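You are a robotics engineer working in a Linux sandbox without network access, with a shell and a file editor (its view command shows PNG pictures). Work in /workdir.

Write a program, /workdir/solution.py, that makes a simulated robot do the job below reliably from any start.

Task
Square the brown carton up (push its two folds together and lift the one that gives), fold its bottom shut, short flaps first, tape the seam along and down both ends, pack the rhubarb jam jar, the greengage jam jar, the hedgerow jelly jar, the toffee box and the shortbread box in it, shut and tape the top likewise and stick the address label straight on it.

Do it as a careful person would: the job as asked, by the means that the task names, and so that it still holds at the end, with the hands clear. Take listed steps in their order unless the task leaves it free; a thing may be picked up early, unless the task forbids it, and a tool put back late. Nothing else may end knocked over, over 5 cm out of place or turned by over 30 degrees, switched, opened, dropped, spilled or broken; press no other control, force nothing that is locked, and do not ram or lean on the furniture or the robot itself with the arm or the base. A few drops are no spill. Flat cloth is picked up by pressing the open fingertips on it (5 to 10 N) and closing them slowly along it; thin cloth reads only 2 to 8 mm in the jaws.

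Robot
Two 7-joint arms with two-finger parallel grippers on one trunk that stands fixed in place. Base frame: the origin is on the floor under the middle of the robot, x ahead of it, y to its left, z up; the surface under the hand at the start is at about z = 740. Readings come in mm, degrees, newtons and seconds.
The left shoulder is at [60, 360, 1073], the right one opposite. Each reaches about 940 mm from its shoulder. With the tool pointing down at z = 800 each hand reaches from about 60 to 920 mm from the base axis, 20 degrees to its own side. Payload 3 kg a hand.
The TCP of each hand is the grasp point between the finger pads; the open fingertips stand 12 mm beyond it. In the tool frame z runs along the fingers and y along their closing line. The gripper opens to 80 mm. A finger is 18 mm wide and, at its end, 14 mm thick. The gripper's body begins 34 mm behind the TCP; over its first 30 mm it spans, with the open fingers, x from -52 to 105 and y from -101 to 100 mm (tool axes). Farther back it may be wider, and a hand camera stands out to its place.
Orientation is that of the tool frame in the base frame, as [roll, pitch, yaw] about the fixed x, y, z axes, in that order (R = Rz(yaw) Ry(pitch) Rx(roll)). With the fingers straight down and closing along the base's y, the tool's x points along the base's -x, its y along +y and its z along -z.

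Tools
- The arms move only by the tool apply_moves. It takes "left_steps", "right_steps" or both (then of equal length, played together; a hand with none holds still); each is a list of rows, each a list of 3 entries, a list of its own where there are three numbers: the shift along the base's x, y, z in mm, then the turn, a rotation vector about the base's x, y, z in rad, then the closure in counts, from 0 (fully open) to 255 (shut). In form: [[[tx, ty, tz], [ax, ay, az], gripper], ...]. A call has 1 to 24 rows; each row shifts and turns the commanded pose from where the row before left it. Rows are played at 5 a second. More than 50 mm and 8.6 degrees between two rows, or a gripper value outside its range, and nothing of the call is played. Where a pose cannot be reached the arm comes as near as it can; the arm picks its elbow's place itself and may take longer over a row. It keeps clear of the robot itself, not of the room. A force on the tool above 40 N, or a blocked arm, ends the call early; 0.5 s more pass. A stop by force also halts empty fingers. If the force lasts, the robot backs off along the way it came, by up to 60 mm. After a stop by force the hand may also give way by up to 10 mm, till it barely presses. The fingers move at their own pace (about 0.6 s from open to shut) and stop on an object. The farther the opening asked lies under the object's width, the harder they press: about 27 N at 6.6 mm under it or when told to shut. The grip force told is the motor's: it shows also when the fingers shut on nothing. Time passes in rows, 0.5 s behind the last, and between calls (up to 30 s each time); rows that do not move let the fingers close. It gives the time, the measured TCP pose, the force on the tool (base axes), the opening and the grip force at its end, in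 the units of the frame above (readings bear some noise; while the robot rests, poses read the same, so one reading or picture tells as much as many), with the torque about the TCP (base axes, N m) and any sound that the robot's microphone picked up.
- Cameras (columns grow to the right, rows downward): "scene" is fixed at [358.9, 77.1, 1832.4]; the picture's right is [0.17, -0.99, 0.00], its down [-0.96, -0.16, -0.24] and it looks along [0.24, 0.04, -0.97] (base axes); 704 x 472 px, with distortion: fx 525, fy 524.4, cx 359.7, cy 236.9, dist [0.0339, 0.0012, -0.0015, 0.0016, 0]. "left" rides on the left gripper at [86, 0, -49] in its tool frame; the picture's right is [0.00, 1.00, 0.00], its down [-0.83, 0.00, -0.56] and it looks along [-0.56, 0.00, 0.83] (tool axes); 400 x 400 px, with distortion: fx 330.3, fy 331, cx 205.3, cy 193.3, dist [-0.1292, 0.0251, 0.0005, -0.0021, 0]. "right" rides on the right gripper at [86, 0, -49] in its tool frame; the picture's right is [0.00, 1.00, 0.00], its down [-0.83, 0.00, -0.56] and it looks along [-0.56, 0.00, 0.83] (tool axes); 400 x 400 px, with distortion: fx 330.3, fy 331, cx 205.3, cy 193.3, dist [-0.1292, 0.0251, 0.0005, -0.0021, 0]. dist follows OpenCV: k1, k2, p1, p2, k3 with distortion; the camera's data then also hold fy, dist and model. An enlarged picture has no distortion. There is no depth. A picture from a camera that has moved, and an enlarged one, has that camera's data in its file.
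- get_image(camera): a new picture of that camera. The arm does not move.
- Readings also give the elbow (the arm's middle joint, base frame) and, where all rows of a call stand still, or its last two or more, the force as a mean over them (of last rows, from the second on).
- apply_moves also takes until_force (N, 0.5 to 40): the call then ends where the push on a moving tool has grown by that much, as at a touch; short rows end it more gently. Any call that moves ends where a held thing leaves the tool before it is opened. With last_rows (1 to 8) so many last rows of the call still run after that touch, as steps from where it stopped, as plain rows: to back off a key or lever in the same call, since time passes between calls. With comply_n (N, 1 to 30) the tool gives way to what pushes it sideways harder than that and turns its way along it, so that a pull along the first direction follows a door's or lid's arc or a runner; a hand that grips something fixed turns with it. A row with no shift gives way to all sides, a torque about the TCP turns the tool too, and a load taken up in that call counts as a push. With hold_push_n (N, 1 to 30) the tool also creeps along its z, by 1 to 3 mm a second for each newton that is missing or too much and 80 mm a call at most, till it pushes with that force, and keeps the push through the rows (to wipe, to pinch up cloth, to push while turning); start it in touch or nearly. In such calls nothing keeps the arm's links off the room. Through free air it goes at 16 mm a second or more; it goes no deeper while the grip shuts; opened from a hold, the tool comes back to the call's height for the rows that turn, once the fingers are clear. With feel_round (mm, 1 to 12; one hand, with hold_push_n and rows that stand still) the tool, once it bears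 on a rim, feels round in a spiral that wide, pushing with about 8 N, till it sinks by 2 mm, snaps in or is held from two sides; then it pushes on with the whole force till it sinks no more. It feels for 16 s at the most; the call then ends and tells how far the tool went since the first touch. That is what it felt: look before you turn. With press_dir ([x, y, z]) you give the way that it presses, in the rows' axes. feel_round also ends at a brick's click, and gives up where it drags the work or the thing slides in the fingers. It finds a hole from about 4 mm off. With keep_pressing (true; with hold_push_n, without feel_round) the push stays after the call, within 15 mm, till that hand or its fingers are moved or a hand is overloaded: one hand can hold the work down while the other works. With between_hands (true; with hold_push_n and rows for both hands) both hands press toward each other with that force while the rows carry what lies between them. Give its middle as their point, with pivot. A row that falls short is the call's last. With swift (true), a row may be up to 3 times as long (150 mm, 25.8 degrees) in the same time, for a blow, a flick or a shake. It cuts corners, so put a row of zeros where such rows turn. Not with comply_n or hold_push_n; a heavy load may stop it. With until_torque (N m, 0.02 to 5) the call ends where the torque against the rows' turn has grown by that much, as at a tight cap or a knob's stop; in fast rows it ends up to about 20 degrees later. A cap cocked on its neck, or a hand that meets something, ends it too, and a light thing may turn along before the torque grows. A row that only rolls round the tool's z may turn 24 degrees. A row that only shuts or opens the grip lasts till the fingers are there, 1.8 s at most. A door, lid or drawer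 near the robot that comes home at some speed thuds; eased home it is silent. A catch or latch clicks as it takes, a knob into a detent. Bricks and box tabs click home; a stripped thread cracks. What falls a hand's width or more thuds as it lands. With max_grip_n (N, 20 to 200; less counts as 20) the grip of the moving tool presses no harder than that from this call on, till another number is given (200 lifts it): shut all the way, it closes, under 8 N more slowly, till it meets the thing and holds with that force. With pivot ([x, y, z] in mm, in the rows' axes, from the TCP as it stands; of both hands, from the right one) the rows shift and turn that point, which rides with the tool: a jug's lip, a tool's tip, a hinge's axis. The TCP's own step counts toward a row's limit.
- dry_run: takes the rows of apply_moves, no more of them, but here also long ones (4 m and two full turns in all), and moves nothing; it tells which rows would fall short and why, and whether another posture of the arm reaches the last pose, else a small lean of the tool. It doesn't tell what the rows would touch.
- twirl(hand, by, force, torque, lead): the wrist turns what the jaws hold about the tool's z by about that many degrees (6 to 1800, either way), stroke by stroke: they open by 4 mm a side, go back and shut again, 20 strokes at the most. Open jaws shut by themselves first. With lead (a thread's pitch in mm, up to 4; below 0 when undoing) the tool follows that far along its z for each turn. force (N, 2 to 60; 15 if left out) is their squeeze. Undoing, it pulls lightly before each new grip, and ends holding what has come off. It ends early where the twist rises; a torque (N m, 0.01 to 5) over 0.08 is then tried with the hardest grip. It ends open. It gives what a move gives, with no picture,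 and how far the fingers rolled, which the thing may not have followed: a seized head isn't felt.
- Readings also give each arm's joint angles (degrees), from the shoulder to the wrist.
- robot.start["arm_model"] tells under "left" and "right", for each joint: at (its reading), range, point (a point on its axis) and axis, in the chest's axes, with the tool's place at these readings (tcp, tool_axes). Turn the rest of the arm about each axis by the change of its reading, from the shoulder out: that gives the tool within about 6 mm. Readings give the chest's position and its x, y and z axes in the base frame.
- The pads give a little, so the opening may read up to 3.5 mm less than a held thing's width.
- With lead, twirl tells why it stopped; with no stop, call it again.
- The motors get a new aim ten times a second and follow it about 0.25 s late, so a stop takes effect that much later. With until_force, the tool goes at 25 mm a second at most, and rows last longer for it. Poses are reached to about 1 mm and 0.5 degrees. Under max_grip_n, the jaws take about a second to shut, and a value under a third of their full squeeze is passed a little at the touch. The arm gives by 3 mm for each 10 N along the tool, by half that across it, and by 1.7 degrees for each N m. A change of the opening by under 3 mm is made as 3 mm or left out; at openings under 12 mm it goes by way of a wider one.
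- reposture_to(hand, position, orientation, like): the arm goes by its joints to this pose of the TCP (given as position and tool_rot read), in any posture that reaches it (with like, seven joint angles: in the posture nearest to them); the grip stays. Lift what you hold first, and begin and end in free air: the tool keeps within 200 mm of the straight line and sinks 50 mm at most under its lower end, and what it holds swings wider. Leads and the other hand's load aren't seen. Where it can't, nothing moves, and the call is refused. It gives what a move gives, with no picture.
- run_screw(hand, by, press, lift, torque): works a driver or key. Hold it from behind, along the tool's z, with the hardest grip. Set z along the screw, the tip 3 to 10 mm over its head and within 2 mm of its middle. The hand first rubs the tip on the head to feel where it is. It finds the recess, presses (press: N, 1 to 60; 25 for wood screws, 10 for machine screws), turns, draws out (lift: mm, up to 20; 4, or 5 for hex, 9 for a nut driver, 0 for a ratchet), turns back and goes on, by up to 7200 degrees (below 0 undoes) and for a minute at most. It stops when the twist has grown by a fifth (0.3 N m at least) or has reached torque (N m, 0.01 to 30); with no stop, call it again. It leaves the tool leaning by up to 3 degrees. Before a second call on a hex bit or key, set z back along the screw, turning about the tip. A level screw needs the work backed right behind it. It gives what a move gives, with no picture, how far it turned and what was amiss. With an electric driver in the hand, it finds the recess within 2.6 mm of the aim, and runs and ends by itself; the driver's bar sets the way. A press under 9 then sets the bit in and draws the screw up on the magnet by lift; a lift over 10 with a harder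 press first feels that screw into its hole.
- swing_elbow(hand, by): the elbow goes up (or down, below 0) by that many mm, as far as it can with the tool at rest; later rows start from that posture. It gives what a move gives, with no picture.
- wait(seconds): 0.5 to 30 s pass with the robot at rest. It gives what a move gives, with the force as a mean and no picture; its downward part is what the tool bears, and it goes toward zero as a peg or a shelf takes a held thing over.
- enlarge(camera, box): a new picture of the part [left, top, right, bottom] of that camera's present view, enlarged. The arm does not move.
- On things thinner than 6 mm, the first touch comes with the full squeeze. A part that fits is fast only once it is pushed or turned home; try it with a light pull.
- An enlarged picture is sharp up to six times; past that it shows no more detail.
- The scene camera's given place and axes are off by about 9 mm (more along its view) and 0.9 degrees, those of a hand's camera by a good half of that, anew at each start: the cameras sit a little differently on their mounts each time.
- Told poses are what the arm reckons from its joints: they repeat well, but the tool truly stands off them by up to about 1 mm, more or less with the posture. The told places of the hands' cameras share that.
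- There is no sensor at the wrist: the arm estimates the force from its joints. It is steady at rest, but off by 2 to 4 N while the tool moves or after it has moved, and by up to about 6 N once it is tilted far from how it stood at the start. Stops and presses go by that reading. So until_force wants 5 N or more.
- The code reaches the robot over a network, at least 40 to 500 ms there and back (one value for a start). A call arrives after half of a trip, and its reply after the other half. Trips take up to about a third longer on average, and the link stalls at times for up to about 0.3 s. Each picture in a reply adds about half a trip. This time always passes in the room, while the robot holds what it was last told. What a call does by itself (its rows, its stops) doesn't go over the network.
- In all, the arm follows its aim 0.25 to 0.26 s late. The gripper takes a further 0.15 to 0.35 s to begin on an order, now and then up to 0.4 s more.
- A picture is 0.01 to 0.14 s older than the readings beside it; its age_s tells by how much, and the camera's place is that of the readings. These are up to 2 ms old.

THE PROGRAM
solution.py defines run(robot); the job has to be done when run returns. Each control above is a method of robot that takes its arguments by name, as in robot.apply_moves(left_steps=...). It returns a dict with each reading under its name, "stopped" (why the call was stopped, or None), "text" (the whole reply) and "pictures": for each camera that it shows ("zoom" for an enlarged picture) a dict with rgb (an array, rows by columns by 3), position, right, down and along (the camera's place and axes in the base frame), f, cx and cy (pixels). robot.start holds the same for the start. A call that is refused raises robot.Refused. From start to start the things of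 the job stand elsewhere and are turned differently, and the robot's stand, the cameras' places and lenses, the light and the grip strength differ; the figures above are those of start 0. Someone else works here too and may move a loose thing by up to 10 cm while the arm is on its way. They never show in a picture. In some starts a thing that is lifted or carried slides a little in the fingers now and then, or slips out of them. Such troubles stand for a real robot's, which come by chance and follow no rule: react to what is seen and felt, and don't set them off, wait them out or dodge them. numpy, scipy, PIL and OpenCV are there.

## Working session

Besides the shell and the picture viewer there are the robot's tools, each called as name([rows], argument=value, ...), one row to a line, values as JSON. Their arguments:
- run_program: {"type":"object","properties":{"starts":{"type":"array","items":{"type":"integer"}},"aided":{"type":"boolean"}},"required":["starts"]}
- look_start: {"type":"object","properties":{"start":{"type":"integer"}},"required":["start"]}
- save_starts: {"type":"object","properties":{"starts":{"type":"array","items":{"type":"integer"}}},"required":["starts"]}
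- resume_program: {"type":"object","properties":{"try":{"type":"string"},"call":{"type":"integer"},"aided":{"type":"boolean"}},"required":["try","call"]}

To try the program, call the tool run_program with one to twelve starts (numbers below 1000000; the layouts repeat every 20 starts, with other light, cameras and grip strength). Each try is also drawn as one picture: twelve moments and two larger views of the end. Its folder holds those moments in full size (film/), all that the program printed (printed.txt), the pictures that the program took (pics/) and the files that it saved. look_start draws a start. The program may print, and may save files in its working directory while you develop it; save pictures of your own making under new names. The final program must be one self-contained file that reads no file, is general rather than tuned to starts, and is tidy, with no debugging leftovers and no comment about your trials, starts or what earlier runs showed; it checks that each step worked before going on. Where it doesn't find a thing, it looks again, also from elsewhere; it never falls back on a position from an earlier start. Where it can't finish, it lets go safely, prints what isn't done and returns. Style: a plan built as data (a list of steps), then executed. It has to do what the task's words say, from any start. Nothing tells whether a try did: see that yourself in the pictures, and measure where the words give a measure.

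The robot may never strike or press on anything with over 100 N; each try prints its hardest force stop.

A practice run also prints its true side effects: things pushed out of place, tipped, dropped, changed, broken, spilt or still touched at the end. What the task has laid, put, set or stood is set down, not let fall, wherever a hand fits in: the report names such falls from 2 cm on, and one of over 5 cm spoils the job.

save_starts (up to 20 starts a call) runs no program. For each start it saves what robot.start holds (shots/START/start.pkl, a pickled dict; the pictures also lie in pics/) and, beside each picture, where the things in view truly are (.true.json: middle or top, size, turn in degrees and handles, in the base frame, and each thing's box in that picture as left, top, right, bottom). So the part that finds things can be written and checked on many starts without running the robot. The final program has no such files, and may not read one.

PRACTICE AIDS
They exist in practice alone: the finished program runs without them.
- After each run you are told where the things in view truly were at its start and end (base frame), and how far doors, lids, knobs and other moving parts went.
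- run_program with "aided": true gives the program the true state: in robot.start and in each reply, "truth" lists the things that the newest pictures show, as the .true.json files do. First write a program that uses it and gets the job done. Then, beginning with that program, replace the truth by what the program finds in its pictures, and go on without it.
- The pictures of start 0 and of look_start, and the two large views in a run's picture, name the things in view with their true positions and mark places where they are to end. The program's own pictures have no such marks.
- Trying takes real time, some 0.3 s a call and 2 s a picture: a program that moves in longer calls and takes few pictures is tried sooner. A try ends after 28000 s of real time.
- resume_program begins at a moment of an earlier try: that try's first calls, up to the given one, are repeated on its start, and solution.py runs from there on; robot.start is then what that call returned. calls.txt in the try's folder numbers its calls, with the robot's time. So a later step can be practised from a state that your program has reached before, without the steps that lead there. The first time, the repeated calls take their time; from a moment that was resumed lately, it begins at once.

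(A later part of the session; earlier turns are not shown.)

```bash
cd /workdir && cat src/60_carton.py
```

```text
# ------------------------------------------------------------------ shaping and turning the carton

CREASE_TIME = 30                            # how long a fold is held so that it takes a set


def near(a, b, distance, angle):
    return apart(a, b) < distance and abs(wrap(a[2] - b[2], 180)) < angle


def slide_carton(job, attempt):
    """Drag the flat carton under the fingertips of both hands to where both folds can be reached."""
    arms = job.arms

    def pad(side, press):
        return Pose(np.array([0, 125 * side, 23.2 - 1.2 * side - press]), down(-90 * side), OPEN)

    for _ in range(4):
        locate_carton(job, flat_carton())
        job.carton[2] = wrap(job.carton[2], 180)
        if near(job.carton, job.squaring_spot, 10, 3):
            return
        arms.travel(200, job.carton, **{hand: pad(SIDE[hand], -25) for hand in HANDS})
        arms.both(job.carton, pad, [4.5], step=7, rest=2)
        off_the_gun = job.carton + [0, np.clip(job.squaring_spot[1] - job.carton[1], 0, 25), 0]
        places = [off_the_gun + (job.squaring_spot - off_the_gun) * k for k in span(0, 1, 0.25)]
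        arms.move((0, 0, 0), *([at(place, pad(SIDE[hand], 4.5)) for place in places] for hand in HANDS), step=10, sweep=2)
        job.carton = job.squaring_spot.copy()
    raise Trouble("the flat carton does not slide to its spot")


def fence(y, z, lean=0):
    """The left fingertips, spread along the fold, with their inner edge at y, z."""
    R = frame([0, -sin(lean), -cos(lean)], x=Y)
    return Pose([0, y, z] - R @ [-9, 0, 12], R, 55)


def hook(y, z, lean=11):
    """The right hand's outer fingertip at y, z; the inner one rides on top of the carton."""
    R = turn(X, lean) @ down()
    return Pose([0, y, z] - R @ [0, -40, 12], R, OPEN)


def on_top(angle, gap):
    return hook(-OUTER_L - 160 * cos(angle), 7 + 160 * sin(angle) + gap, 0)


def overbend(job, angle):
    """Drag the upper wall well past square, let the folds set there and bring it back."""
    arms = job.arms
    arms.drive("right", [on_top(a, -2) for a in span(angle, 129, 6)], job.carton, step=8, sweep=2)
    arms.wait(CREASE_TIME)
    arms.drive("right", [on_top(a, -1) for a in span(129, 80, 7)] + [on_top(80, 15)], job.carton, step=8)
    job.carton = np.array([*world(job.carton, -15 * Y)[:2], job.carton[2]])


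def square_up(job, attempt):
    """Push the two folds together, lift the right one as it gives and set the folds square."""
    arms = job.arms
    if attempt:
        slide_carton(job, 0)
    wall = np.array([*world(job.carton, 80 * Y)[:2], job.carton[2]])
    arms.travel(200, wall, left=fence(127, 100), right=hook(-287, 100))
    arms.move(wall, [fence(123, 30), fence(123, 3.5)], [hook(-284, 30), hook(-284, 6.2)], step=10, until_force=15)
    arms.move(wall, [fence(123, 1), fence(100, 1)], [hook(-284, 3.7), hook(-260, 3.7)], step=7, rest=2)
    require(arms.force("left")[1] - arms.force("right")[1] > 24, "the fingers have missed the folds")

    def opening(side, angle):
        squeeze = 15 * np.interp(angle, [6, 14, 30], [1, 0.5, 0.2]) - CARD * sin(angle)
        lean = np.interp(angle, [25, 80], [0, 35])
        if side > 0:
            return fence(115 - squeeze, 1 + 18 * sin(lean), lean)
        return hook(-115 - 160 * cos(angle) + squeeze, 160 * sin(angle) - 1.9)

    arms.both(wall, opening, (4, 6, 9, 12, 16, 20, 25, 30, 38, 45, 52, 60, 68, 75, 82, 86), step=10)
    arms.drive("left", [moved(opening(1, 86), 10 * Z)], wall, step=5)
    wall[1] -= 80                           # the open carton is narrower: bring it within the right hand's reach
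    arms.move(wall, [moved(opening(1, 86), 10 * Z)], [opening(-1, 86)], step=8)
    arms.drive("right", [hook(-OUTER_L - 160 * cos(88), 150)], wall, step=4)
    arms.drive("left", [fence(135, 30, 35), fence(175, 140, 35), fence(260, 260)], wall)
    job.carton = np.array([*world(wall, 5 * Y)[:2], wall[2]])
    overbend(job, 90)
    for _ in range(3):
        angle = locate_carton(job, lying_tube(), [85])[0]
        if angle > 78:
            job.carton[:2] = world(job.carton, -0.7 * HALF_W * cos(angle) * Y)[:2]
            return
        arms.travel(240, job.carton, right=on_top(angle - 3, 10))
        overbend(job, angle - 3)
    raise Trouble("the carton does not stay square")


def turn_over(job, sweep, outside, squeeze, opening, offset, leans, reach):
    """Squeeze the carton between the fingertips of both hands, turn it about y and set it down.

    outside is half its size between the hands, offset the height of the touch over the turning
    axis, and reach its extent from that axis: ahead, below and above.
    """
    arms = job.arms

    def press(side, state):
        angle, half, lift = state
        rolled, lean = turn(Y, angle), np.interp(angle, [0, sweep], leans)
        height = reach[0] * abs(sin(angle)) + max(reach[1] * cos(angle), -reach[2] * cos(angle))
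        closing = side * rolled @ X
        R = turn(closing, -lean) @ frame(-side * Y, y=closing)
        touch = Z * (height + lift) + rolled @ [0, side * (half + 9 * abs(sin(lean))), offset]
        return Pose(touch - 12 * R[:, 2], R, opening)

    ready = {hand: Pose(np.array([0, SIDE[hand] * (outside + 80), 320.0]), down(-90 * SIDE[hand]), opening)
             for hand in HANDS}
    arms.travel(320, job.carton, **ready)
    wide, tight = outside + 16, outside - squeeze
    arms.both(job.carton, press, [(0, wide + 10, 130), (0, wide, 20)])
    arms.both(job.carton, press, [(0, wide, 0), (0, tight, 0)], step=5, rest=3)
    arms.both(job.carton, press, [(0, tight, 15)], step=5, rest=1)
    arms.both(job.carton, press, [(angle, tight, 15) for angle in span(15, sweep, 15)])
    arms.both(job.carton, press, [(sweep, tight, 0)], step=5, rest=2)
    arms.both(job.carton, press, [(sweep, outside + 4, 0), (sweep, outside + 6, 20)], step=8)
    arms.both(job.carton, press, [(sweep, wide, 60), (sweep, wide + 25, 170)])
    arms.move(job.carton, *([opened(ready[hand], OPEN)] for hand in HANDS))


def expect_flaps(job, hinge, angles, complaint, tolerance=20, hands=HANDS):
    """Find the standing carton and check that its flaps stand at about these angles."""
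    shape = standing_carton(hinge, angles)

    def match(flap, change):
        solids = shape.solids(*(angles + change * np.eye(4)[flap]))
        return coverage(job.views, "card", [world(job.carton, solid) for solid in solids]) - 6 * abs(change)

    def proper():
        changes = [max(span(-120, 120, 5), key=lambda change: match(flap, change)) for flap in range(4)]
        return np.abs(np.minimum(np.add(angles, changes), 90) - angles).max() <= tolerance

    locate_carton(job, shape, angles, hands, proper, complaint)


def stand_bottom_up(job, attempt):
    """Stand the open tube on its far end, so that the bottom flaps point up."""
    if attempt:
        locate_carton(job, lying_tube(), [87])
    turn_over(job, 90, OUTER_L, 4.5, 50, 35, (-10, 0), (TUBE, OUTER_W, OUTER_W))
    job.carton[2] += 90
    expect_flaps(job, BOTTOM_UP, (0, 0, 0, 0), "the carton does not stand open on its end")


def on_flap(out, half, hinge, angle, reach, face=1):
    """A point on a flap's outer (1) or inner (-1) face, and the normal of that face."""
    normal = face * (out * cos(angle) + Z * sin(angle))
    return out * half + Z * hinge + reach * (Z * cos(angle) - out * sin(angle)) + normal * CARD / 2, normal


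def flap_pose(out, half, hinge, angle, reach, lean, face=1, shift=0):
    """Both fingertips on a flap, spread along its hinge, the hand leaning outward."""
    point, normal = on_flap(out, half, hinge, angle, reach, face)
    along = np.cross(Z, out)
    R = turn(along, lean) @ frame(-Z, x=out)
    return Pose(point + along * shift + normal * 9 * abs(normal @ R[:, 0]) - 12 * R[:, 2], R, OPEN)


def fold_short_bottom_flaps(job, attempt):
    """Both hands bend the short flaps far in at once, so that the light carton stays put."""
    arms = job.arms

    def pushing(side, angle):
        R = turn(Y, 10 * side) @ down(-90)
        point = on_flap(side * X, HALF_L, BOTTOM_UP - SHORT_DROP, angle, 48)[0] - 30 * Y
        return Pose(point - R @ [0, -54 * side, 12], R, OPEN)

    arms.travel(330, job.carton, **{hand: moved(pushing(SIDE[hand], -15), 70 * Z) for hand in HANDS})
    arms.both(job.carton, pushing, [-15, *span(0, 130, 13)], step=10)
    arms.wait(CREASE_TIME)
    arms.both(job.carton, pushing, [110, 90, 70, 50], step=10)
    expect_flaps(job, BOTTOM_UP, (85, 85, 0, 0), "the short bottom flaps do not stay folded")


def swing_carton(job, attempt):
    """Take the carton by one long flap and slide it round till the seam runs away from the robot."""
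    arms = job.arms
    pinch = Pose(np.array([0, -HALF_W, BOTTOM_UP + 66]), down(-180), 40)
    arms.travel(360, left=at(job.carton, moved(pinch, 60 * Z)), right=Pose(np.array([450.0, -400, 360]), down(45), OPEN))
    arms.drive("left", [pinch], job.carton, until_force=10)
    require(arms.grip("left", SHUT) < 8, "the flap is not between the fingers")
    places = [job.carton + (job.taping_spot - job.carton) * k for k in span(0, 1, 1 / 8)]
    arms.drive("left", [at(place, opened(pinch, SHUT)) for place in places], step=15, sweep=4)
    arms.grip("left", 40)
    job.carton = job.taping_spot.copy()
    expect_flaps(job, BOTTOM_UP, (85, 85, 0, 0), "the flaps have sprung open")
    require(near(job.carton, job.taping_spot, 12, 5), "the carton is not on its spot")


def astride(height, x=-85, opening=50):
    """The left fingertips on both long flaps, one on either side of the seam."""
    return Pose(np.array([x, 0, height + 12.0]), down(), opening)


def hold_shut(job, hinge, step):
    """Press the left hand astride the seam, or press again where it already stands."""
    arms = job.arms
    job.anchor = job.anchor or at(job.carton, astride(hinge - 5.5))
    arms.drive("left", [job.anchor], step=step, rest=2)
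    require(arms.force("left")[2] > 5 and arms.measured("left").p[2] < hinge + 22, "the long flaps do not lie shut")


def fold_long_bottom_flaps(job, attempt):
    """Crease both long flaps down over the short ones and keep them shut with the left hand."""
    arms = job.arms

    def pushing(side, angle):
        return flap_pose(side * Y, HALF_W, BOTTOM_UP, angle, 58, 27)

    arms.travel(340, job.carton, **{hand: moved(pushing(SIDE[hand], -20), 70 * Z) for hand in HANDS})
    arms.both(job.carton, pushing, [-20, *span(0, 88, 15)], step=10)
    arms.wait(CREASE_TIME)
    arms.both(job.carton, pushing, [70, 50, 30], step=10)
    arms.move(job.carton, [moved(pushing(1, 30), [0, 30, 70])], [moved(pushing(-1, 30), [0, -60, 70])])
    arms.travel(BOTTOM_UP + 110, job.carton, left=astride(BOTTOM_UP + 65),
                right=Pose(np.array([0, -300, 330.0]), down(70), OPEN))
    hold_shut(job, BOTTOM_UP, 6)


def turn_upright(job, attempt):
    turn_over(job, 180, OUTER_W, 6.5, OPEN, -28, (-12, 12), (OUTER_L, TUBE, 53))
    expect_flaps(job, UPRIGHT, (0, 0, 0, 0), "the carton does not stand upright and open")


def spread_flaps(job, attempt):
    """Bend all four top flaps outward, two opposite ones at a time, to make room for the hand."""
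    arms = job.arms

    def long(side, angle):
        return flap_pose(side * Y, HALF_W, UPRIGHT, angle, 60, np.interp(-angle, [90, 141], [8, 15]), face=-1)

    def short(side, angle):
        return flap_pose(side * X, HALF_L, UPRIGHT - SHORT_DROP, angle, 60, 3 if side > 0 else 8, face=-1)

    arms.travel(260, job.carton, **{hand: moved(long(SIDE[hand], 12), 60 * Z) for hand in HANDS})
    arms.both(job.carton, long, [12, *span(0, -141, 14)], step=12)
    arms.wait(CREASE_TIME)
    arms.both(job.carton, long, [-120, -100, -80, -60], step=12)
    arms.travel(280, job.carton, left=Pose(np.array([135, 140, 280.0]), down(-135), OPEN),
                right=Pose(np.array([-115, -140, 280.0]), down(45), OPEN))
    arms.move(job.carton, *([moved(short(SIDE[hand], 15), 110 * Z), moved(short(SIDE[hand], 15), 30 * Z)]
                            for hand in HANDS))
    arms.both(job.carton, short, [*span(15, -60, 15), -40, -20, 0], step=12)
    arms.travel(280, job.carton, left=Pose(np.array([70, 200, 300.0]), down(-100), OPEN),
                right=Pose(np.array([-90, -200, 300.0]), down(45), OPEN))
    expect_flaps(job, UPRIGHT, SPREAD_FLAPS, "the top flaps do not stay spread", 15)
    arms.reposture("right", Pose(np.array([450.0, -400, 330]), down(45), OPEN))


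def fold_short_top_flaps(job, attempt):
    """The left hand hooks each short flap in; the weight of the goods keeps the carton in place."""
    arms = job.arms
    expect_flaps(job, UPRIGHT, SPREAD_FLAPS, "the top flaps are not as they were left", 25)
    for out in (X, -X):
        def hooking(angle):
            point = on_flap(out, HALF_L, UPRIGHT - SHORT_DROP, angle, np.interp(angle, [0, 60, 108], [68, 58, 42]))[0]
            return Pose(point - out * np.interp(angle, [85, 95], [40, 54]) + 12 * Z, down(-90), OPEN)

        arms.travel(240, job.carton, left=moved(hooking(-44), 50 * Z), right=Pose(np.array([-60, -330, 300.0]), down(80), OPEN))
        arms.drive("left", [hooking(angle) for angle in (-44, *span(-30, 90, 15), 100, 110)], job.carton, step=12)
        arms.wait(CREASE_TIME)
        arms.drive("left", [hooking(angle) for angle in (90, 70, 50)], job.carton, step=20)
    expect_flaps(job, UPRIGHT, (65, 65, -84, -84), "the short top flaps do not stay folded")


def fold_long_top_flaps(job, attempt):
    """Fold the right flap over the held short ones, then the left flap, and keep both shut with the left hand."""
    arms, carton = job.arms, job.carton

    def lifting(side, angle):
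        lean = np.interp(angle, [-80, -20], [45, 30] if side > 0 else [40, 50])
        return flap_pose(side * Y, HALF_W, UPRIGHT, angle, np.interp(angle, [-60, 0], [68, 58]), lean, shift=-40 * side)

    def under(side):
        start = lifting(side, -99)
        return [moved(start, [0, 28 * side, 110]), moved(start, [0, 28 * side, 0]), start]

    def closing(angle):
        point = on_flap(Y, HALF_W, UPRIGHT, angle, np.interp(angle, [45, 90], [55, 42]))[0]
        return Pose(point + [-85, -40, 12], down(), OPEN)

    hold = Pose(np.array([0, 45, UPRIGHT + 7.5]), down(-90), OPEN)
    arms.travel(240, carton, left=moved(hold, 50 * Z), right=under(-1)[0])
    arms.move(carton, [hold], under(-1)[1:2], step=10, rest=2)
    arms.drive("right", [lifting(-1, angle) for angle in (-99, *span(-90, 60, 15))], carton, step=12)
    arms.move(carton, [moved(hold, [0, 20, 64]), *under(1)], [lifting(-1, angle) for angle in (60, 75, 94)], step=20)
    arms.drive("left", [lifting(1, angle) for angle in span(-90, 90, 15)], carton, step=12)
    arms.drive("left", [*(lifting(1, angle) for angle in (60, 30, 0)), moved(lifting(1, 0), [0, 60, 40]),
                        moved(closing(0), [0, 100, 45]), moved(closing(0), 45 * Z), closing(0)], carton, step=20)
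    arms.drive("left", [closing(angle) for angle in span(0, 90, 15)], carton, step=10, rest=2)
    arms.grip("left", 50)
    hold_shut(job, UPRIGHT, 3)
    arms.drive("right", [moved(lifting(-1, 90), [0, -30, 80]), Pose(np.array([-30, -300, 310.0]), down(90), OPEN)], carton)
```

```bash
cd /workdir && cat src/10_head.py src/50_find.py src/9_dev.py; cat tools/lg.sh tools/sm.sh
```

```text
"""Make up a flat carton, pack five goods in it, tape it shut and label it.

All things are found with the two hand cameras, which are first calibrated on the
outline of the flat carton. Lengths are in mm, angles in degrees, forces in N.
Heights count from the table top, and a *place* is (x, y, yaw) on the table.
"""
import contextlib
import itertools
from collections import namedtuple

import cv2
import numpy as np
from scipy.optimize import least_squares
from scipy.spatial import cKDTree
from scipy.spatial.transform import Rotation

# ------------------------------------------------------------------ geometry

X, Y, Z = np.eye(3)
TABLE = 740.0 * Z                           # the table top over the floor
HANDS = ("left", "right")
SIDE = {"left": 1, "right": -1}


class Trouble(Exception):
    """A step did not work."""


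def unit(v):
    return np.asarray(v, float) / np.linalg.norm(v)


def turn(axis, degrees):
    return Rotation.from_rotvec(unit(axis) * np.radians(degrees)).as_matrix()


def sin(degrees):
    return np.sin(np.radians(degrees))


def cos(degrees):
    return np.cos(np.radians(degrees))


def wrap(angle, period=360):
    return (angle + period / 2) % period - period / 2


def frame(z, x=None, y=None):
    """Tool axes from the fingers' direction and a hint for one other axis."""
    z = unit(z)
    y = unit(np.cross(z, x)) if y is None else unit(y - z * np.dot(y, z))
    return np.column_stack([np.cross(y, z), y, z])


def down(yaw=0.0):
    """Fingers straight down; at yaw 0 they close along y and the camera faces outward."""
    return turn(Z, yaw) @ frame(-Z, x=-X)


def world(place, points):
    """Points given in the frame of a place, in the base frame."""
    return np.asarray(points, float) @ turn(Z, place[2]).T + [place[0], place[1], 0]


def local(place, points):
    return (np.asarray(points, float) - [place[0], place[1], 0]) @ turn(Z, place[2])


def lattice(*axes):
    """All combinations of the given coordinates, one per row."""
    grids = np.meshgrid(*axes, indexing="ij")
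    return np.column_stack([g.ravel() for g in grids]).astype(float)


def span(low, high, step):
    return np.linspace(low, high, int(round(abs(high - low) / step)) + 1)


def ring(radius, heights, centre=(0, 0), count=24):
    angles, z = lattice(np.arange(count) * 360 / count, heights).T
    return np.column_stack([centre[0] + radius * cos(angles), centre[1] + radius * sin(angles), z])


def border(half_x, half_y, height, step=15):
    """Points round a level rectangle."""
    return np.vstack([lattice(span(-half_x, half_x, step), [-half_y, half_y], [height]),
                      lattice([-half_x, half_x], span(-half_y, half_y, step), [height])])


# ------------------------------------------------------------------ finding the things

# A thing in a hand: the pose in which it was taken, and the place that is kept for it.
Held = namedtuple("Held", "hand pose place")


class Job:
    """What is known about the table and the things on it."""

    def __init__(self, robot):
        self.arms = Arms(robot)
        self.views = []                     # the latest pictures of the whole table or of the carton
        self.front = self.left_edge = None
        self.carton = self.gun = self.label = self.leaflet = None
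        self.goods = {}                     # name: place, for the goods that are still on the table
        self.squaring_spot = self.taping_spot = None
        self.gun_home = None
        self.anchor = None                  # the pose in which the left hand keeps the flaps shut
        self.held = None


def require(condition, complaint):
    if not condition:
        raise Trouble(complaint)


def apart(a, b):
    return np.linalg.norm(np.asarray(a)[..., :2] - np.asarray(b)[..., :2], axis=-1)


def table_spots(job, right, left, step):
    """Spots on the table, between these distances from its left edge."""
    return lattice(span(job.front + 10, job.front + 560, step), span(job.left_edge - right, job.left_edge - left, step))


def overlook(job, spread):
    """Four pictures from high over the table, with the cameras this far to either side."""
    views = []
    for slope, x, z in ((13, 360, 660), (30, 440, 590)):
        job.arms.travel(300, **{hand: camera_pose([x, SIDE[hand] * spread, z], 0, slope, 0) for hand in HANDS})
        views += [job.arms.look(hand) for hand in HANDS]
    return views


def survey(job, attempt):
    """Find the table's edges and, roughly, the flat carton."""
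    job.views += overlook(job, (250, 320, 200)[attempt])
    edges = table_edges(job.views)
    require(edges, "the table is not in sight")
    job.front, job.left_edge = edges
    job.carton, score = search(job.views, flat_carton(), table_spots(job, 750, 200, 12))
    require(score > 0.6, "the flat carton is not in sight")


def calibrate(job, attempt):
    """Find how the hand cameras sit on their mounts, from several views of the flat carton."""
    arms, views = job.arms, []
    aside = {hand: Pose(np.array([450.0, SIDE[hand] * 450, 410]), down(), OPEN) for hand in HANDS}
    for hand in HANDS:
        arms.reposture(hand, aside[hand])
    for hand in HANDS:
        for azimuth, slope in ((0, 19), (-90, 22), (70, 9)):
            pose = camera_pose(world(job.carton, 5 * Z), SIDE[hand] * (azimuth - 20 * attempt), slope, 380 / cos(slope))
            arms.travel(330, **{hand: pose})
            views.append(arms.look(hand))
        arms.travel(330, **{hand: aside[hand]})
    guess = search(views, flat_carton(), around(job.carton, 120, 10))[0]
    values, quality = fit(views + job.views, flat_carton(), guess, [30, 30, 10], (16, 10, 5, 2.5, 2.5), calibrate=True)
    job.carton = values[:3]
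    require(quality[:len(views)].min() > 0.6, "the carton's outline does not match in all views")
    arms.mount_error.update(zip(HANDS, values[3:].reshape(2, 6)))


def find_things(job, attempt):
    """Find the other things in the survey's pictures and choose where to work on the carton."""
    if attempt:
        job.views += overlook(job, (250, 330, 190)[attempt])

    def find(name, shape, spots):
        place, score = search(job.views, shape, spots)
        require(score > 0.5, f"the {name} is not in sight")
        return place

    job.gun = find("tape gun", tape_gun(), table_spots(job, 950, 550, 10))
    guess = find("label", label_feeder(), table_spots(job, 975, 800, 8))
    job.label = fit(job.views, address_label(FEEDER), guess, [15, 15, 6])[0]
    job.leaflet = find("leaflet", leaflet(), table_spots(job, 750, 200, 8) + [200, 0])
    spots = table_spots(job, 700, 10, 7)
    for good in GOODS[::-1]:
        job.goods[good.name] = find(good.name, good.shape, spots)
        spots = spots[apart(spots, job.goods[good.name]) > 48]
    y = job.gun[1] + 424
    job.squaring_spot = np.array([np.clip(job.front + 165, 500, 600), y - 80, 0])
    job.taping_spot = np.array([max(np.clip(job.leaflet[0] - 245, 500, 540), job.front + 114),
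                                max(min(y + 25, 110), job.gun[1] + 300), 0])


def vantages(hand, target, slope, distance):
    """Reachable camera poses from three sides of the target, the handiest first."""
    poses = [camera_pose(target, SIDE[hand] * azimuth, slope, distance) for azimuth in (-30, -120, 45, -75, -170, 5)]
    return [pose for pose in poses if reachable(hand, pose)][:3]


def pinpoint(job, hand, name, shape, last, free=lambda spots: spots):
    """Find a loose thing near its last place: first from where the hand is, then from higher up."""
    views = []
    for pose in [None] + vantages(hand, world(last, 40 * Z), 25, 430):
        if pose:
            job.arms.travel(280, **{hand: pose})
        views.append(job.arms.look(hand))
        near = np.add(last[2], [yaw for yaw in shape.yaws if abs(yaw) < 15])
        for spots, yaws in ((around(last, 24, 3), near), (around(last, 220 if pose else 120, 6), shape.yaws)):
            guess, score = search(views[-1:], shape, free(spots), yaws)
            if score > 0.45:
                place, quality = fit(views[-1:], shape, guess, [10, 10, 8 if len(shape.yaws) > 1 else 0.01])
                if quality[0] > 0.45:
                    return place, views[-1]
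    raise Trouble(f"the {name} is not to be found")


def locate_carton(job, shape, extras=(), hands=HANDS, proper=lambda: True, complaint="the carton is not as it should be"):
    """Find the carton near its last place, from more sides till it looks proper; returns the shape's extras."""
    arms, job.views = job.arms, []
    target = world(job.carton, Z * np.vstack(shape.solids())[:, 2].max() / 2)
    spread = [15, 15, 6] + [12] * len(extras)
    arms.move(**{hand: [raised(arms.aim[hand], 2 * target[2] + 110)] for hand in hands})
    for azimuth in (65, 105, 35):
        for hand in hands:
            arms.reposture(hand, camera_pose(target, -SIDE[hand] * azimuth, 44, 480))
            arms.grip(hand, OPEN)
            job.views.append(arms.look(hand))
        if len(job.views) > 1:
            guesses = [job.carton, search(job.views, shape, around(job.carton, 112, 8), job.carton[2] + shape.yaws)[0]]
            values, quality = max((fit(job.views, shape, [*guess, *extras], spread, (16, 10, 5, 2.5))
                                   for guess in guesses), key=lambda result: result[1].mean())
            if quality.mean() > 0.25 + 0.12 * len(hands):
                job.carton = values[:3]
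                if proper():
                    return values[3:]
    raise Trouble(complaint)


import pickle, os, sys, traceback, copy, time
np.set_printoptions(precision=1, suppress=True, linewidth=200)
OPT = dict(a.split('=') for a in DEV_ARGS if '=' in a)
LOG = open('log.txt', 'w', buffering=1)
def log(*a): LOG.write(" ".join(map(str, a)) + "\n")
def f0(v): return ','.join(f'{x:.0f}' for x in v)
class Spy:
    def __init__(s, robot, n):
        s._r = robot; s.n = n; s.start = robot.start; s.Refused = robot.Refused; s.T = {}; s.seen = {}; s.note(robot.start); s.step = ''
    def note(s, r):
        s.now = {t['name'].replace('brown carton ', ''): t for t in r.get('truth') or []}
        for k, t in s.now.items():
            if 'centre' in t and 'now' not in t and k != 'brown carton' and k in s.T and min(r.get(h + '_grasp_force', 0) * -1 for h in HANDS) > -8 and np.linalg.norm(np.subtract(t['centre'], s.T[k]['centre'])) > 6: log('   moved', k, f0(s.T[k]['centre']), '->', f0(t['centre']), 't%.0f' % t['tilt'], 'seen', s.seen[k])
        s.T.update(s.now)
        for k in s.now: s.seen[k] = s.n
    def state(s):
        ab = {'back': 'B', 'front': 'F', 'left': 'L', 'right': 'R', 'bottom': 'b', 'top': 't', 'flap': '', 'wall': 'w'}
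        c = s.now.get('brown carton')
        return (f"({f0(c['centre'])} y{c['yaw']:.1f} t{c['tilt']:.0f}) " if c else '') + ' '.join(f"{''.join(ab.get(w, w) for w in n.split())}{v['now']:.0f}" for n, v in sorted(s.now.items()) if 'now' in v and abs(v['now']) > 2)
    def __getattr__(s, name):
        def call(**kw):
            s.n += 1
            try: r = getattr(s._r, name)(**kw)
            except s._r.Refused as e:
                log(s.n, name, 'REFUSED', e); raise
            s.note(r)
            if 'left_position' in r and name != 'get_image':
                fr = [f for f in traceback.extract_stack()[:-1] if f.name not in ('call', 'play', 'move', 'drive', 'both', 'grip', 'travel', 'reposture', 'wait', 'roll')][-1]
                o = f'{s.n} {fr.name}:{fr.lineno} {name[:4]}'
                for h in HANDS:
                    if h + '_steps' in kw or kw.get('hand') == h:
                        o += f" |{h[0]} {f0(r[h + '_position'] - TABLE)} F{f0(r[h + '_ft_force'])} w{r[h + '_grip_width']:.0f} q{f0(r[h + '_joint angles'])}"
                        if r[h + '_grasp_force'] > 8:
                            R = Rotation.from_euler('xyz', r[h + '_tool_rot'], True).as_matrix()
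                            for k, t in ((k, t) for k, t in s.now.items() if 'centre' in t):
                                d = (np.array(t['centre']) - r[h + '_position']) @ R
                                if 'now' not in t and k != 'brown carton' and np.linalg.norm(d) < 62: o += f" <{k[:4]} {f0(d)} t{t['tilt']:.0f}>"
                log(o, s.state(), [l for l in r['text'].splitlines() if not l.startswith(('left_', 'right_', 'chest', 'truth', 'clock', 'pictures', 'stopped', 'left joints', 'right joints'))] or '', r['stopped'] or '')
            return r
        return call
_look = Arms.look
def look(self, hand):
    v = _look(self, hand); spy = self.robot; os.makedirs('views', exist_ok=True)
    pickle.dump((hand, self.reading['pictures'][hand], tuple(self.measured(hand)), self.gains[hand], dict(self.mount_error), dict(spy.T), dict(spy.seen), spy.step), open(f'views/{spy.n:03d}.pkl', 'wb'))
    return v
Arms.look = look
_fit = fit
def fit(views, shape, guess, *a, **k):
    v, q = _fit(views, shape, guess, *a, **k); log('   fit', shape.colour, np.array(guess), '->', v, (q * 100).round().astype(int)); return v, q
_loc = locate_carton
def locate_carton(job, shape, extras=(), hands=HANDS, proper=None, complaint='the carton is not as it should be'):
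    def spy():
        if not proper: return True
        def prof(f, e, a):
            if e == 'return' and f.f_code.co_name == 'proper': log('   flaps', extras, np.array(f.f_locals['changes']))
        sys.setprofile(prof)
        try: return proper()
        finally: sys.setprofile(None)
    return _loc(job, shape, extras, hands, spy, complaint)
_req = require
def require(c, complaint):
    fr = sys._getframe(1)
    if fr.f_code.co_name == 'check_tape': log('   tape', (fr.f_locals['contrast'] * 100).round().astype(int))
    _req(c, complaint)
_perform, _Job, _run = perform, Job, run
def perform(job, step, attempt):
    spy = job.arms.robot; i = [s.name + str(s.arguments) for s in ALL].index(step.name + str(step.arguments))
    if i >= int(OPT.get('until', 99)): raise StopIteration
    state = {k: v for k, v in job.__dict__.items() if k not in ('arms', 'views')}
    state['anchor'] = job.anchor and tuple(job.anchor); state['held'] = job.held and (job.held[0], tuple(job.held[1]), job.held[2])
    if not attempt: pickle.dump((spy.n, state, dict(aim={h: tuple(p) for h, p in job.arms.aim.items()}, gains=job.arms.gains, mount_error=job.arms.mount_error)), open(f'state{i}.pkl', 'wb'))
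    spy.step = i; log(f'== {i} {step.name} @{spy.n} t={job.arms.reading["clock"]:.0f}', 'AGAIN' if attempt else '')
    ok = _perform(job, step, attempt)
    log('   est', job.carton, 'goods', {k[:4]: (v[:2] - spy.T[k]['centre'][:2]).round().tolist() for k, v in job.goods.items() if k in spy.T})
    return ok
ALL = list(PLAN)
def Job(robot):
    first, n = 0, 0
    if 'from' in OPT:
        src, first = OPT['from'].split(':'); first = int(first)
        n, state, armstate = pickle.load(open(f'/workdir/runs/{src}/state{first}.pkl', 'rb'))
    job = _Job(Spy(robot, n))
    if 'from' in OPT:
        job.__dict__.update(state); aim = armstate.pop('aim'); job.arms.__dict__.update(armstate); job.arms.aim = {h: Pose(*p) for h, p in aim.items()}
        job.anchor = job.anchor and Pose(*job.anchor); job.held = job.held and Held(job.held[0], Pose(*job.held[1]), job.held[2])
    PLAN[:] = [s._replace(tries=min(s.tries, int(OPT.get('tries', 99)))) if s.tries <= 3 else s for s in ALL[first:]]
    return job
_print = print
def print(s): log('!!', s); _print(s[:110])
def run(robot):
    try: _run(robot)
    except StopIteration: _print('stopped')
    except Exception: _print(traceback.format_exc()[-600:])
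#!/bin/bash
# lg.sh RUN FROMSTEP [TOSTEP] [width]
awk -v a="$2" -v b="${3:-99}" '/^== /{on=($2>=a && $2<=b)} on' /workdir/runs/$1*/log.txt | grep -v locate_carton | uniq | sed -E "$([ -z "$Q" ] && echo 's/ q[-0-9,]+//g;') s/ appl//; s/ [BLR]w(8[5-9]|9[0-5])//g; s/ [BFLR]b(89|90|91)//g; s/ goods .*//; s/fold_//; s/_flaps//; s/ +/ /g" | cut -c1-${4:-190}
#!/bin/bash
# summary of runs
for d in /workdir/runs/$1*; do echo "$(basename $d): $(tail -n 400 $d/log.txt | grep '^==' | tail -1)"; grep -E "^==|^!!|snap|thud|crack" $d/log.txt | awk '/^==/{s=$2;next} /^!!/{print "  ["s"]",substr($0,4,90);next} {match($0,/heard[^]]*/); h=substr($0,RSTART+7,RLENGTH-8); if(!(h=="snap" && $2~/tape_seam/)) print "  ["s"]",$1,$2,h}'; done
```

```bash
cd /workdir && for r in 063_start48 063_start59 063_start45; do echo "#### $r"; Q=1 tools/lg.sh $r 26 28 330; done
```

```text
#### 063_start48
== 26 stick the label on @428 t=1056 
429 stick_label:1440 |r 555,-458,232 F1,1,-0 w80 q-1,0,-5,135,-33,47,-72 (546,184,792 y0.0 t90) Bt90 Ft90 Lt90 Rt90 
 fit white [ 554.3 -471.8 -3. ] -> [ 554.1 -472.7 0.4] [100]
431 stick_label:1447 repo |r 484,-473,240 F-0,0,-1 w80 q-129,77,95,159,-106,46,-48 (546,184,792 y0.0 t90) Bt90 Ft90 Lt90 Rt90 
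432 stick_label:1448 |r 508,-473,88 F-1,-0,-2 w50 q-116,81,69,149,-136,42,-38 (546,184,792 y0.0 t90) Bt90 Ft90 Lt90 Rt90 
 moved address label 554,-471,815 -> 556,-471,823 t0 seen 432
433 stick_label:1449 |r 516,-473,111 F-3,2,-1 w50 q-115,80,73,149,-131,43,-38 (546,184,792 y0.0 t90) Bt90 Ft90 Lt90 Rt90 
434 stick_label:1450 |r 516,-473,110 F-2,1,-2 w0 q-115,80,72,149,-131,42,-39 <addr -1,-25,39 t19> (546,184,792 y0.0 t90) Bt90 Ft90 Lt90 Rt90 
435 stick_label:1451 |r 543,-472,229 F-0,0,-1 w0 q-116,76,91,149,-108,46,-45 <addr -1,7,48 t59> (546,184,792 y0.0 t90) Bt90 Ft90 Lt90 Rt90 
436 stick_label:1455 |r 543,-473,290 F0,0,-2 w0 q-118,75,101,148,-97,50,-49 <addr -1,6,48 t59> (546,184,792 y0.0 t90) Bt90 Ft90 Lt90 Rt90 
437 stick_label:1456 repo |r 521,63,290 F-1,1,-2 w0 q-18,20,71,123,-90,51,19 <addr -1,8,48 t51> (546,184,792 y0.0 t90) Bt90 Ft90 Lt90 Rt90 
438 stick_label:1457 |r 521,63,184 F-1,-0,-1 w0 q-6,33,58,123,-106,55,32 <addr -2,8,48 t51> (546,184,792 y0.0 t90) Bt90 Ft90 Lt90 Rt90 
439 stick_label:1458 |r 502,63,134 F4,-0,-1 w0 q-6,39,58,123,-102,53,29 <addr -2,-27,39 t7> (546,184,792 y0.0 t90) Bt90 Ft90 Lt90 Rt90 
440 stick_label:1460 |r 500,63,135 F1,-1,-2 w12 q-6,39,58,123,-102,53,29 (546,184,792 y0.0 t90) Bt90 Ft90 Lt90 Rt90 
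 moved address label 544,65,861 -> 540,64,846 t2 seen 440
441 stick_label:1461 |r 478,63,135 F-1,0,-2 w12 q-6,37,59,126,-101,54,31 (546,184,792 y0.0 t90) Bt90 Ft90 Lt90 Rt90 
442 stick_label:1462 |r 458,63,194 F1,0,-0 w12 q-13,28,68,129,-91,52,27 (546,184,792 y0.0 t90) Bt90 Ft90 Lt90 Rt90 
443 stick_label:1465 |r 574,64,144 F-1,1,-1 w9 q-18,59,67,103,-62,53,-18 (546,184,792 y0.0 t90) Bt90 Ft90 Lt90 Rt90 ['right hand out of reach, approached as far as the arm can: row 7 (row 7: the arm would meet the other arm; short by 13.0 mm and 4.0 degrees)'] 
!! stick the label on: a hand fell short of its aim
 est [548. 101.1 0.4]
== 26 stick the label on @443 t=1096 AGAIN
444 stick_label:1440 |r 574,64,144 F-1,1,-0 w9 q-18,59,67,103,-62,53,-17 (546,184,792 y0.0 t90) Bt90 Ft90 Lt90 Rt90 ['right hand out of reach, approached as far as the arm can: row 1 (row 1: the arm would meet the other arm; short by 34.0 mm and 0.0 degrees)'] 
!! stick the label on: a hand fell short of its aim
 est [548. 101.1 0.4]
445 clear_hands:1484 |l 444,386,359 F2,2,-1 w79 q-97,82,124,138,-58,105,-3 |r 437,-377,358 F1,1,0 w80 q-111,64,126,142,-47,88,-9 (546,184,792 y0.0 t90) Bt90 Ft90 Lt90 Rt90 
446 clear_hands:1484 |l 430,400,361 F2,1,-1 w79 q-100,83,125,140,-58,106,2 |r 429,-401,359 F0,-0,0 w80 q-114,65,126,142,-47,90,-9 (546,184,792 y0.0 t90) Bt90 Ft90 Lt90 Rt90 
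!! Not done: stick the label on; check the label; clear the hands
#### 063_start59
== 26 stick the label on @452 t=1102 
453 stick_label:1440 |r 636,-359,231 F-1,0,1 w80 q4,14,2,117,-29,56,-66 (510,187,792 y-2.0 t90) Bt90 Ft90 Lt90 Rt90 
 fit white [ 636.5 -373.4 -6. ] -> [ 636.8 -374.9 -2.2] [98]
455 stick_label:1447 repo |r 567,-372,240 F0,2,0 w80 q-104,25,94,144,-103,14,-9 (510,187,792 y-2.0 t90) Bt90 Ft90 Lt90 Rt90 
456 stick_label:1448 |r 591,-373,89 F-1,0,1 w50 q-76,50,63,136,-137,31,8 (510,187,792 y-2.0 t90) Bt90 Ft90 Lt90 Rt90 
 moved address label 636,-374,815 -> 638,-374,823 t0 seen 456
457 stick_label:1449 |r 599,-374,111 F-3,2,1 w50 q-76,47,65,135,-132,29,6 (510,187,792 y-2.0 t90) Bt90 Ft90 Lt90 Rt90 
458 stick_label:1450 |r 599,-373,111 F-1,1,2 w0 q-76,47,65,135,-132,29,6 <addr -1,-24,38 t20> (510,187,792 y-2.0 t90) Bt90 Ft90 Lt90 Rt90 
459 stick_label:1451 |r 626,-374,229 F1,2,0 w0 q-84,30,76,134,-103,18,-12 <addr -0,6,47 t59> (510,187,792 y-2.0 t90) Bt90 Ft90 Lt90 Rt90 
460 stick_label:1455 |r 626,-375,290 F-1,2,-1 w0 q-98,26,92,136,-83,18,-27 <addr -1,6,47 t58> (510,187,792 y-2.0 t90) Bt90 Ft90 Lt90 Rt90 
461 stick_label:1456 repo |r 480,68,290 F1,0,1 w0 q-21,18,78,127,-86,54,23 <addr -1,9,47 t52> (510,187,792 y-2.0 t90) Bt90 Ft90 Lt90 Rt90 
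462 stick_label:1457 |r 479,68,185 F1,1,1 w0 q-6,31,62,127,-102,60,36 <addr -1,9,47 t51> (510,187,792 y-2.0 t90) Bt90 Ft90 Lt90 Rt90 
463 stick_label:1458 |r 460,69,135 F2,-0,2 w0 q-6,38,61,126,-100,57,33 <addr -1,-26,38 t10> (509,187,792 y-2.0 t90) Bt90 Ft90 Lt90 Rt90 
464 stick_label:1460 |r 459,69,135 F2,1,1 w12 q-6,38,61,126,-100,57,34 (509,187,792 y-2.0 t90) Bt90 Ft90 Lt90 Rt90 
 moved address label 501,69,861 -> 498,69,845 t0 seen 464
465 stick_label:1461 |r 436,70,135 F3,0,2 w12 q-5,36,62,129,-99,58,36 (509,187,792 y-2.0 t90) Bt90 Ft90 Lt90 Rt90 
466 stick_label:1462 |r 416,70,195 F0,1,-1 w12 q-13,27,72,132,-88,56,31 (509,187,792 y-2.0 t90) Bt90 Ft90 Lt90 Rt90 
467 stick_label:1465 |r 526,68,147 F-2,0,1 w9 q-19,54,68,112,-66,50,-8 (509,187,792 y-2.0 t90) Bt90 Ft90 Lt90 Rt90 ['right hand out of reach, approached as far as the arm can: row 7 (row 7: the arm would meet the other arm; short by 20.0 mm and 6.0 degrees)'] 
!! stick the label on: a hand fell short of its aim
 est [507.5 105.5 -1.4]
== 26 stick the label on @467 t=1142 AGAIN
468 stick_label:1440 |r 526,68,147 F-2,0,1 w9 q-19,54,68,112,-66,50,-8 (509,187,792 y-2.0 t90) Bt90 Ft90 Lt90 Rt90 ['right hand out of reach, approached as far as the arm can: row 1 (row 1: the arm would meet the other arm; short by 33.0 mm and 0.0 degrees)'] 
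!! stick the label on: a hand fell short of its aim
 est [507.5 105.5 -1.4]
469 clear_hands:1484 |l 441,385,359 F3,1,1 w80 q-120,54,129,142,-40,81,-20 |r 434,-376,359 F0,2,1 w80 q-109,66,126,142,-48,91,-7 (509,187,792 y-2.0 t90) Bt90 Ft90 Lt90 Rt90 
470 clear_hands:1484 |l 429,400,360 F3,-1,-0 w80 q-124,55,131,143,-39,82,-16 |r 429,-400,360 F0,0,0 w80 q-112,68,126,142,-49,92,-8 (509,187,792 y-2.0 t90) Bt90 Ft90 Lt90 Rt90 
!! Not done: stick the label on; check the label; clear the hands
#### 063_start45
== 26 stick the label on @468 t=1283 
469 stick_label:1440 |r 537,-459,232 F-0,-0,0 w80 q-2,-2,-4,138,-33,46,-72 (535,188,792 y1.0 t90) Bt90 Ft90 Rt90 ['stops so far: 1, the hardest at 42 N'] 
 fit white [ 536.8 -474.1 -6. ] -> [ 535.8 -474.5 -1.9] [100]
471 reposture_to REFUSED it found no way there; nothing moved
!! stick the label on: reposture_to was refused: it found no way there; nothing moved
 est [537.6 107.1 1.9]
== 26 stick the label on @471 t=1287 AGAIN
472 stick_label:1440 |r 536,-459,232 F-1,-0,0 w80 q-2,-2,-4,138,-33,46,-72 (535,188,792 y1.0 t90) Bt90 Ft90 Rt90 ['stops so far: 1, the hardest at 42 N'] 
 fit white [ 535.8 -474.5 -6. ] -> [ 536. -474.3 -1.9] [100]
474 reposture_to REFUSED it found no way there; nothing moved
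!! stick the label on: reposture_to was refused: it found no way there; nothing moved
 est [537.6 107.1 1.9]
475 clear_hands:1484 |l 430,401,361 F2,0,0 w79 q-38,-37,28,145,17,70,-66 |r 430,-400,360 F-0,-1,-0 w80 q-2,-33,-4,146,-2,67,-49 (535,188,792 y1.0 t90) Bt90 Ft90 Lt90 Rt90 ['stops so far: 1, the hardest at 42 N'] 
!! Not done: stick the label on; check the label; clear the hands
```

```bash
cd /workdir && cat dev/kin.py tools/mock.py tools/smoke.py; cat tools/rv.py; cat tools/ed.py
```

```text
import numpy as np, pickle
from scipy.spatial.transform import Rotation as Rot
M=pickle.load(open('/workdir/shots/0/start.pkl','rb'))['arm_model']
CH=np.array([0,0,1073.])
def rv(a,t):
    K=np.array([[0,-a[2],a[1]],[a[2],0,-a[0]],[-a[1],a[0],0]]); return np.eye(3)+np.sin(t)*K+(1-np.cos(t))*K@K
class Kin:
    def __init__(s,h):
        m=M[h]; s.at=np.array(m['at']); s.rng=np.array(m['range']); s.pt=np.array(m['point'])+CH
        s.ax=np.array(m['axis']); s.ax/=np.linalg.norm(s.ax,axis=1)[:,None]; s.tcp=np.array(m['tcp'])+CH; s.R0=Rot.from_matrix(np.array(m['tool_axes']).T).as_matrix(); s.h=h
    def fk(s,q):
        R=np.eye(3); t=np.zeros(3); P=[];A=[]
        for i in range(7):
            P.append(R@s.pt[i]+t); A.append(R@s.ax[i])
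            Q=rv(s.ax[i],np.radians(q[i]-s.at[i])); t=t+R@(s.pt[i]-Q@s.pt[i]); R=R@Q
        return R@s.tcp+t,R@s.R0,np.array(P),np.array(A)
    def jac(s,q):
        p,R,P,A=s.fk(q); return p,R,np.vstack([np.cross(A,p-P).T/300,A.T])
    def ik(s,p,R,q,it=60,null=0.0,pref=None,margin=3):
        q=np.array(q,float); lo,hi=s.rng[:,0]+margin,s.rng[:,1]-margin
        for _ in range(it):
            p0,R0,J=s.jac(q); e=np.r_[(p-p0)/300,Rot.from_matrix(R@R0.T).as_rotvec()]
            n=np.linalg.norm(e)
            if n<1e-4 and not null: break
            if n>.4: e*=.4/n
            Jp=J.T@np.linalg.inv(J@J.T+1e-4*np.eye(6)); dq=Jp@e
            if null:
                u=(2*q-lo-hi)/(hi-lo); g=-u**5 if pref is None else np.radians(pref-q)
                dq+=null*(np.eye(7)-Jp@J)@g
            q=np.clip(q+np.degrees(dq),lo,hi)
        p0,R0,_,_=s.fk(q)
        return q,np.linalg.norm(p-p0)+np.degrees(Rot.from_matrix(R@R0.T).magnitude())
    def margin(s,q): return np.min(np.minimum(q-s.rng[:,0],s.rng[:,1]-q))
K={h:Kin(h) for h in M}
if __name__=='__main__':
    np.set_printoptions(precision=1,suppress=True)
    for h in K:
        print(h,*K[h].fk([0,0,0,90,0,90,0]),sep='\n')
def skeleton(h,q):
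    p,R,P,A=K[h].fk(q); w=p-R[:,2]*210
    sh=P[1]; el=P[3]; wr=P[5]
    return {'up':(sh,el),'fore':(el,wr),'w6':(wr-A[5]*40,wr+A[5]*40),'w7':(w-R[:,2]*50,p-R[:,2]*100),'body':(p-R[:,2]*65-R[:,1]*75,p-R[:,2]*65+R[:,1]*75)}
def armdist(ql,qr):
    a,b=skeleton('left',ql),skeleton('right',qr); t=np.linspace(0,1,25)[:,None]; o=[]
    for n,(p,q) in a.items():
        for m,(r,s) in b.items():
            o.append((round(float(np.linalg.norm((p+(q-p)*t)[:,None]-(r+(s-r)*t)[None],axis=2).min())),n,m))
    return sorted(o)[:5]
import sys; sys.path.insert(0,'/workdir/dev')
import warnings; warnings.simplefilter('ignore')
import types, traceback, collections, re
sol=types.ModuleType('sol'); sys.modules['sol']=sol; exec(compile(re.sub(r'if last - height < 2','height = 11.5\n            if gap < 0',open('/workdir/dev/sol.py').read().replace('- HANDLE) > 3','- HANDLE) > 99')),'/workdir/dev/sol.py','exec'),sol.__dict__)
from sol import *
from kin import K, armdist
np.set_printoptions(precision=0,suppress=True,linewidth=200)
class Mock:
    class Refused(Exception): pass
    def __init__(s):
        s.P={h:[np.array([450.,SIDE[h]*400,1100]),down(),80] for h in HANDS}; s.q={h:K[h].ik(*s.P[h][:2],[0,0,0,130,0,50,0])[0] for h in HANDS}; s.start=s.read(); s.worst={}; s.n=0; s.hands=[]
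    def read(s):
        r={'stopped':None,'text':'heard: rip, snap','pictures':{}}
        for h,(p,R,w) in s.P.items(): r.update({h+'_position':(p).tolist(),h+'_tool_rot':Rotation.from_matrix(R).as_euler('xyz',True),h+'_grip_width':max(w,50),h+'_ft_force':[0,0,0]})
        return r
    def apply_moves(s,**kw):
        s.n+=1; rows={h:kw[h+'_steps'] for h in HANDS if h+'_steps' in kw}; fr=[f for f in traceback.extract_stack()[:-1] if f.name not in ('call','play','move','drive','both','grip','travel','roll')][-1]; key=f'{fr.name}:{fr.lineno}'
        for i in range(len(next(iter(rows.values())))):
            for h in rows:
                d,a,g=rows[h][i]; assert np.linalg.norm(d)<=50 and np.degrees(np.linalg.norm(a))<8.6
                s.P[h]=[s.P[h][0]+d,Rotation.from_rotvec(a).as_matrix()@s.P[h][1],80-g*80/255]
                q,e=K[h].ik(*s.P[h][:2],s.q[h],it=4,null=.02); s.q[h],e=K[h].ik(*s.P[h][:2],q,it=15)
                w=s.worst.setdefault(key,[0,999,None]); 
                if e>w[0]: w[0]=e; w[2]=(h,s.q[h].round())
            w[1]=min(w[1],armdist(s.q['left'],s.q['right'])[0][0])
        if 'v' in sys.argv and 'label' in key: print(key,s.q['right'].round(),(K['right'].fk(s.q['right'])[2][[3,5]]-TABLE).ravel())
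        return s.read()
    def reposture_to(s,hand,position,orientation,like):
        s.n+=1; s.P[hand][:2]=np.array(position),Rotation.from_euler('xyz',orientation,True).as_matrix(); s.q[hand],e=K[hand].ik(*s.P[hand][:2],like)
        if e>2: print('reposture fails',hand,position)
        return s.read()
    def wait(s,**k): s.n+=1; return s.read()
sol.require=lambda *a:None; sol.coverage=lambda *a:0
Arms.look=lambda s,h:None
PLAN[:]=[p for p in PLAN if p.action is not check_tape]
sol.search=lambda v,sh,spots,yaws=None:(np.r_[spots.mean(0),0 if yaws is None else np.mean(yaws)],1)
sol.fit=lambda v,sh,g,*a,**k:(np.array(g,float),np.ones(1))
sol.pinpoint=lambda job,hand,name,shape,last,free=None:(last,None)
def go(front,gun,label,leaf,first=5):
    m=Mock(); job=Job(m); job.gun=np.array(gun,float); job.label=np.array(label,float); job.leaflet=np.array([leaf,0,0.]); job.front=front
    src=open('/workdir/dev/sol.py').read(); a=src.index("    y = job.gun[1] + 424"); exec('if 1:\n'+src[a:src.index('\n\n',a)],{**globals(),'job':job})
    job.carton=job.squaring_spot.copy(); job.goods={g.name:np.array([400+70*i,job.squaring_spot[1]+380,0]) for i,g in enumerate(GOODS)}
    for st in PLAN[first:]: st.action(job,0,*st.arguments)
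    print(job.squaring_spot,job.taping_spot,m.n,'calls')
    for k,w in m.worst.items():
        if w[0]>2 or w[1]<50: print('  ',k,'err %.0f'%w[0],'arms',w[1],w[2] if w[0]>2 else '')
if __name__=='__main__':
    for a in [(408,(615,-311,-1),(685,-470,0),835),(458,(688,-203,-2),(735,-370,0),900),(258,(537,-342,1),(519,-527,0),735),(308,(578,-157,5),(546,-329,0),770),(458,(619,-373,5),(685,-520,0),900)]: go(*a)
import sys,os,runpy,pickle; sys.path.insert(0,'/workdir/tools'); os.makedirs('/tmp/smoke',exist_ok=True); os.chdir('/tmp/smoke')
import mock
m=mock.Mock(); m.start['clock']=0; rd=m.read
def read():
    r=rd(); r.update(clock=0,**{h+k:v for h in('left','right') for k,v in(('_joint angles',[0]),('_grasp_force',0))}); return r
m.read=read
def gi(camera): print('smoke ok'); os._exit(0)
m.get_image=gi
runpy.run_path('/workdir/solution.py')['run'](m)
import sys,glob; sys.path.insert(0,'/workdir/tools')
from vt import *
def rview(run,n):
    d=glob.glob(f'/workdir/runs/{run}*')[0]
    hand,pic,tool,gains,err,T,seen,step=pickle.load(open(f'{d}/views/{int(n):03d}.pkl','rb'))
    return View(hand,pic,tool,tool[2],gains,err),T
def show(ims,cols=3,name='out'):
    while len(ims)%cols: ims.append(ims[0]*0)
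    cv2.imwrite(f'/workdir/view/{name}.png',np.vstack([np.hstack(ims[i:i+cols]) for i in range(0,len(ims),cols)]))
def raw(v): return np.ascontiguousarray(np.clip(v.image,0,255).astype(np.uint8)[:,:,::-1])
if __name__=='__main__': show([raw(rview(sys.argv[1],n)[0]) for n in sys.argv[2:]],min(3,len(sys.argv)-2))
def sub(f,a,b):
    import glob
    f=glob.glob('/workdir/src/%s*.py'%f)[0]
    s=open(f).read(); assert s.count(a)==1,(f,s.count(a),a); open(f,'w').write(s.replace(a,b,1))
def cut(f,a,b,new):
    import glob
    f=glob.glob('/workdir/src/%s*.py'%f)[0]; s=open(f).read(); i=s.index(a); j=s.index(b,i) if b else len(s); open(f,'w').write(s[:i]+new+s[j:])
```

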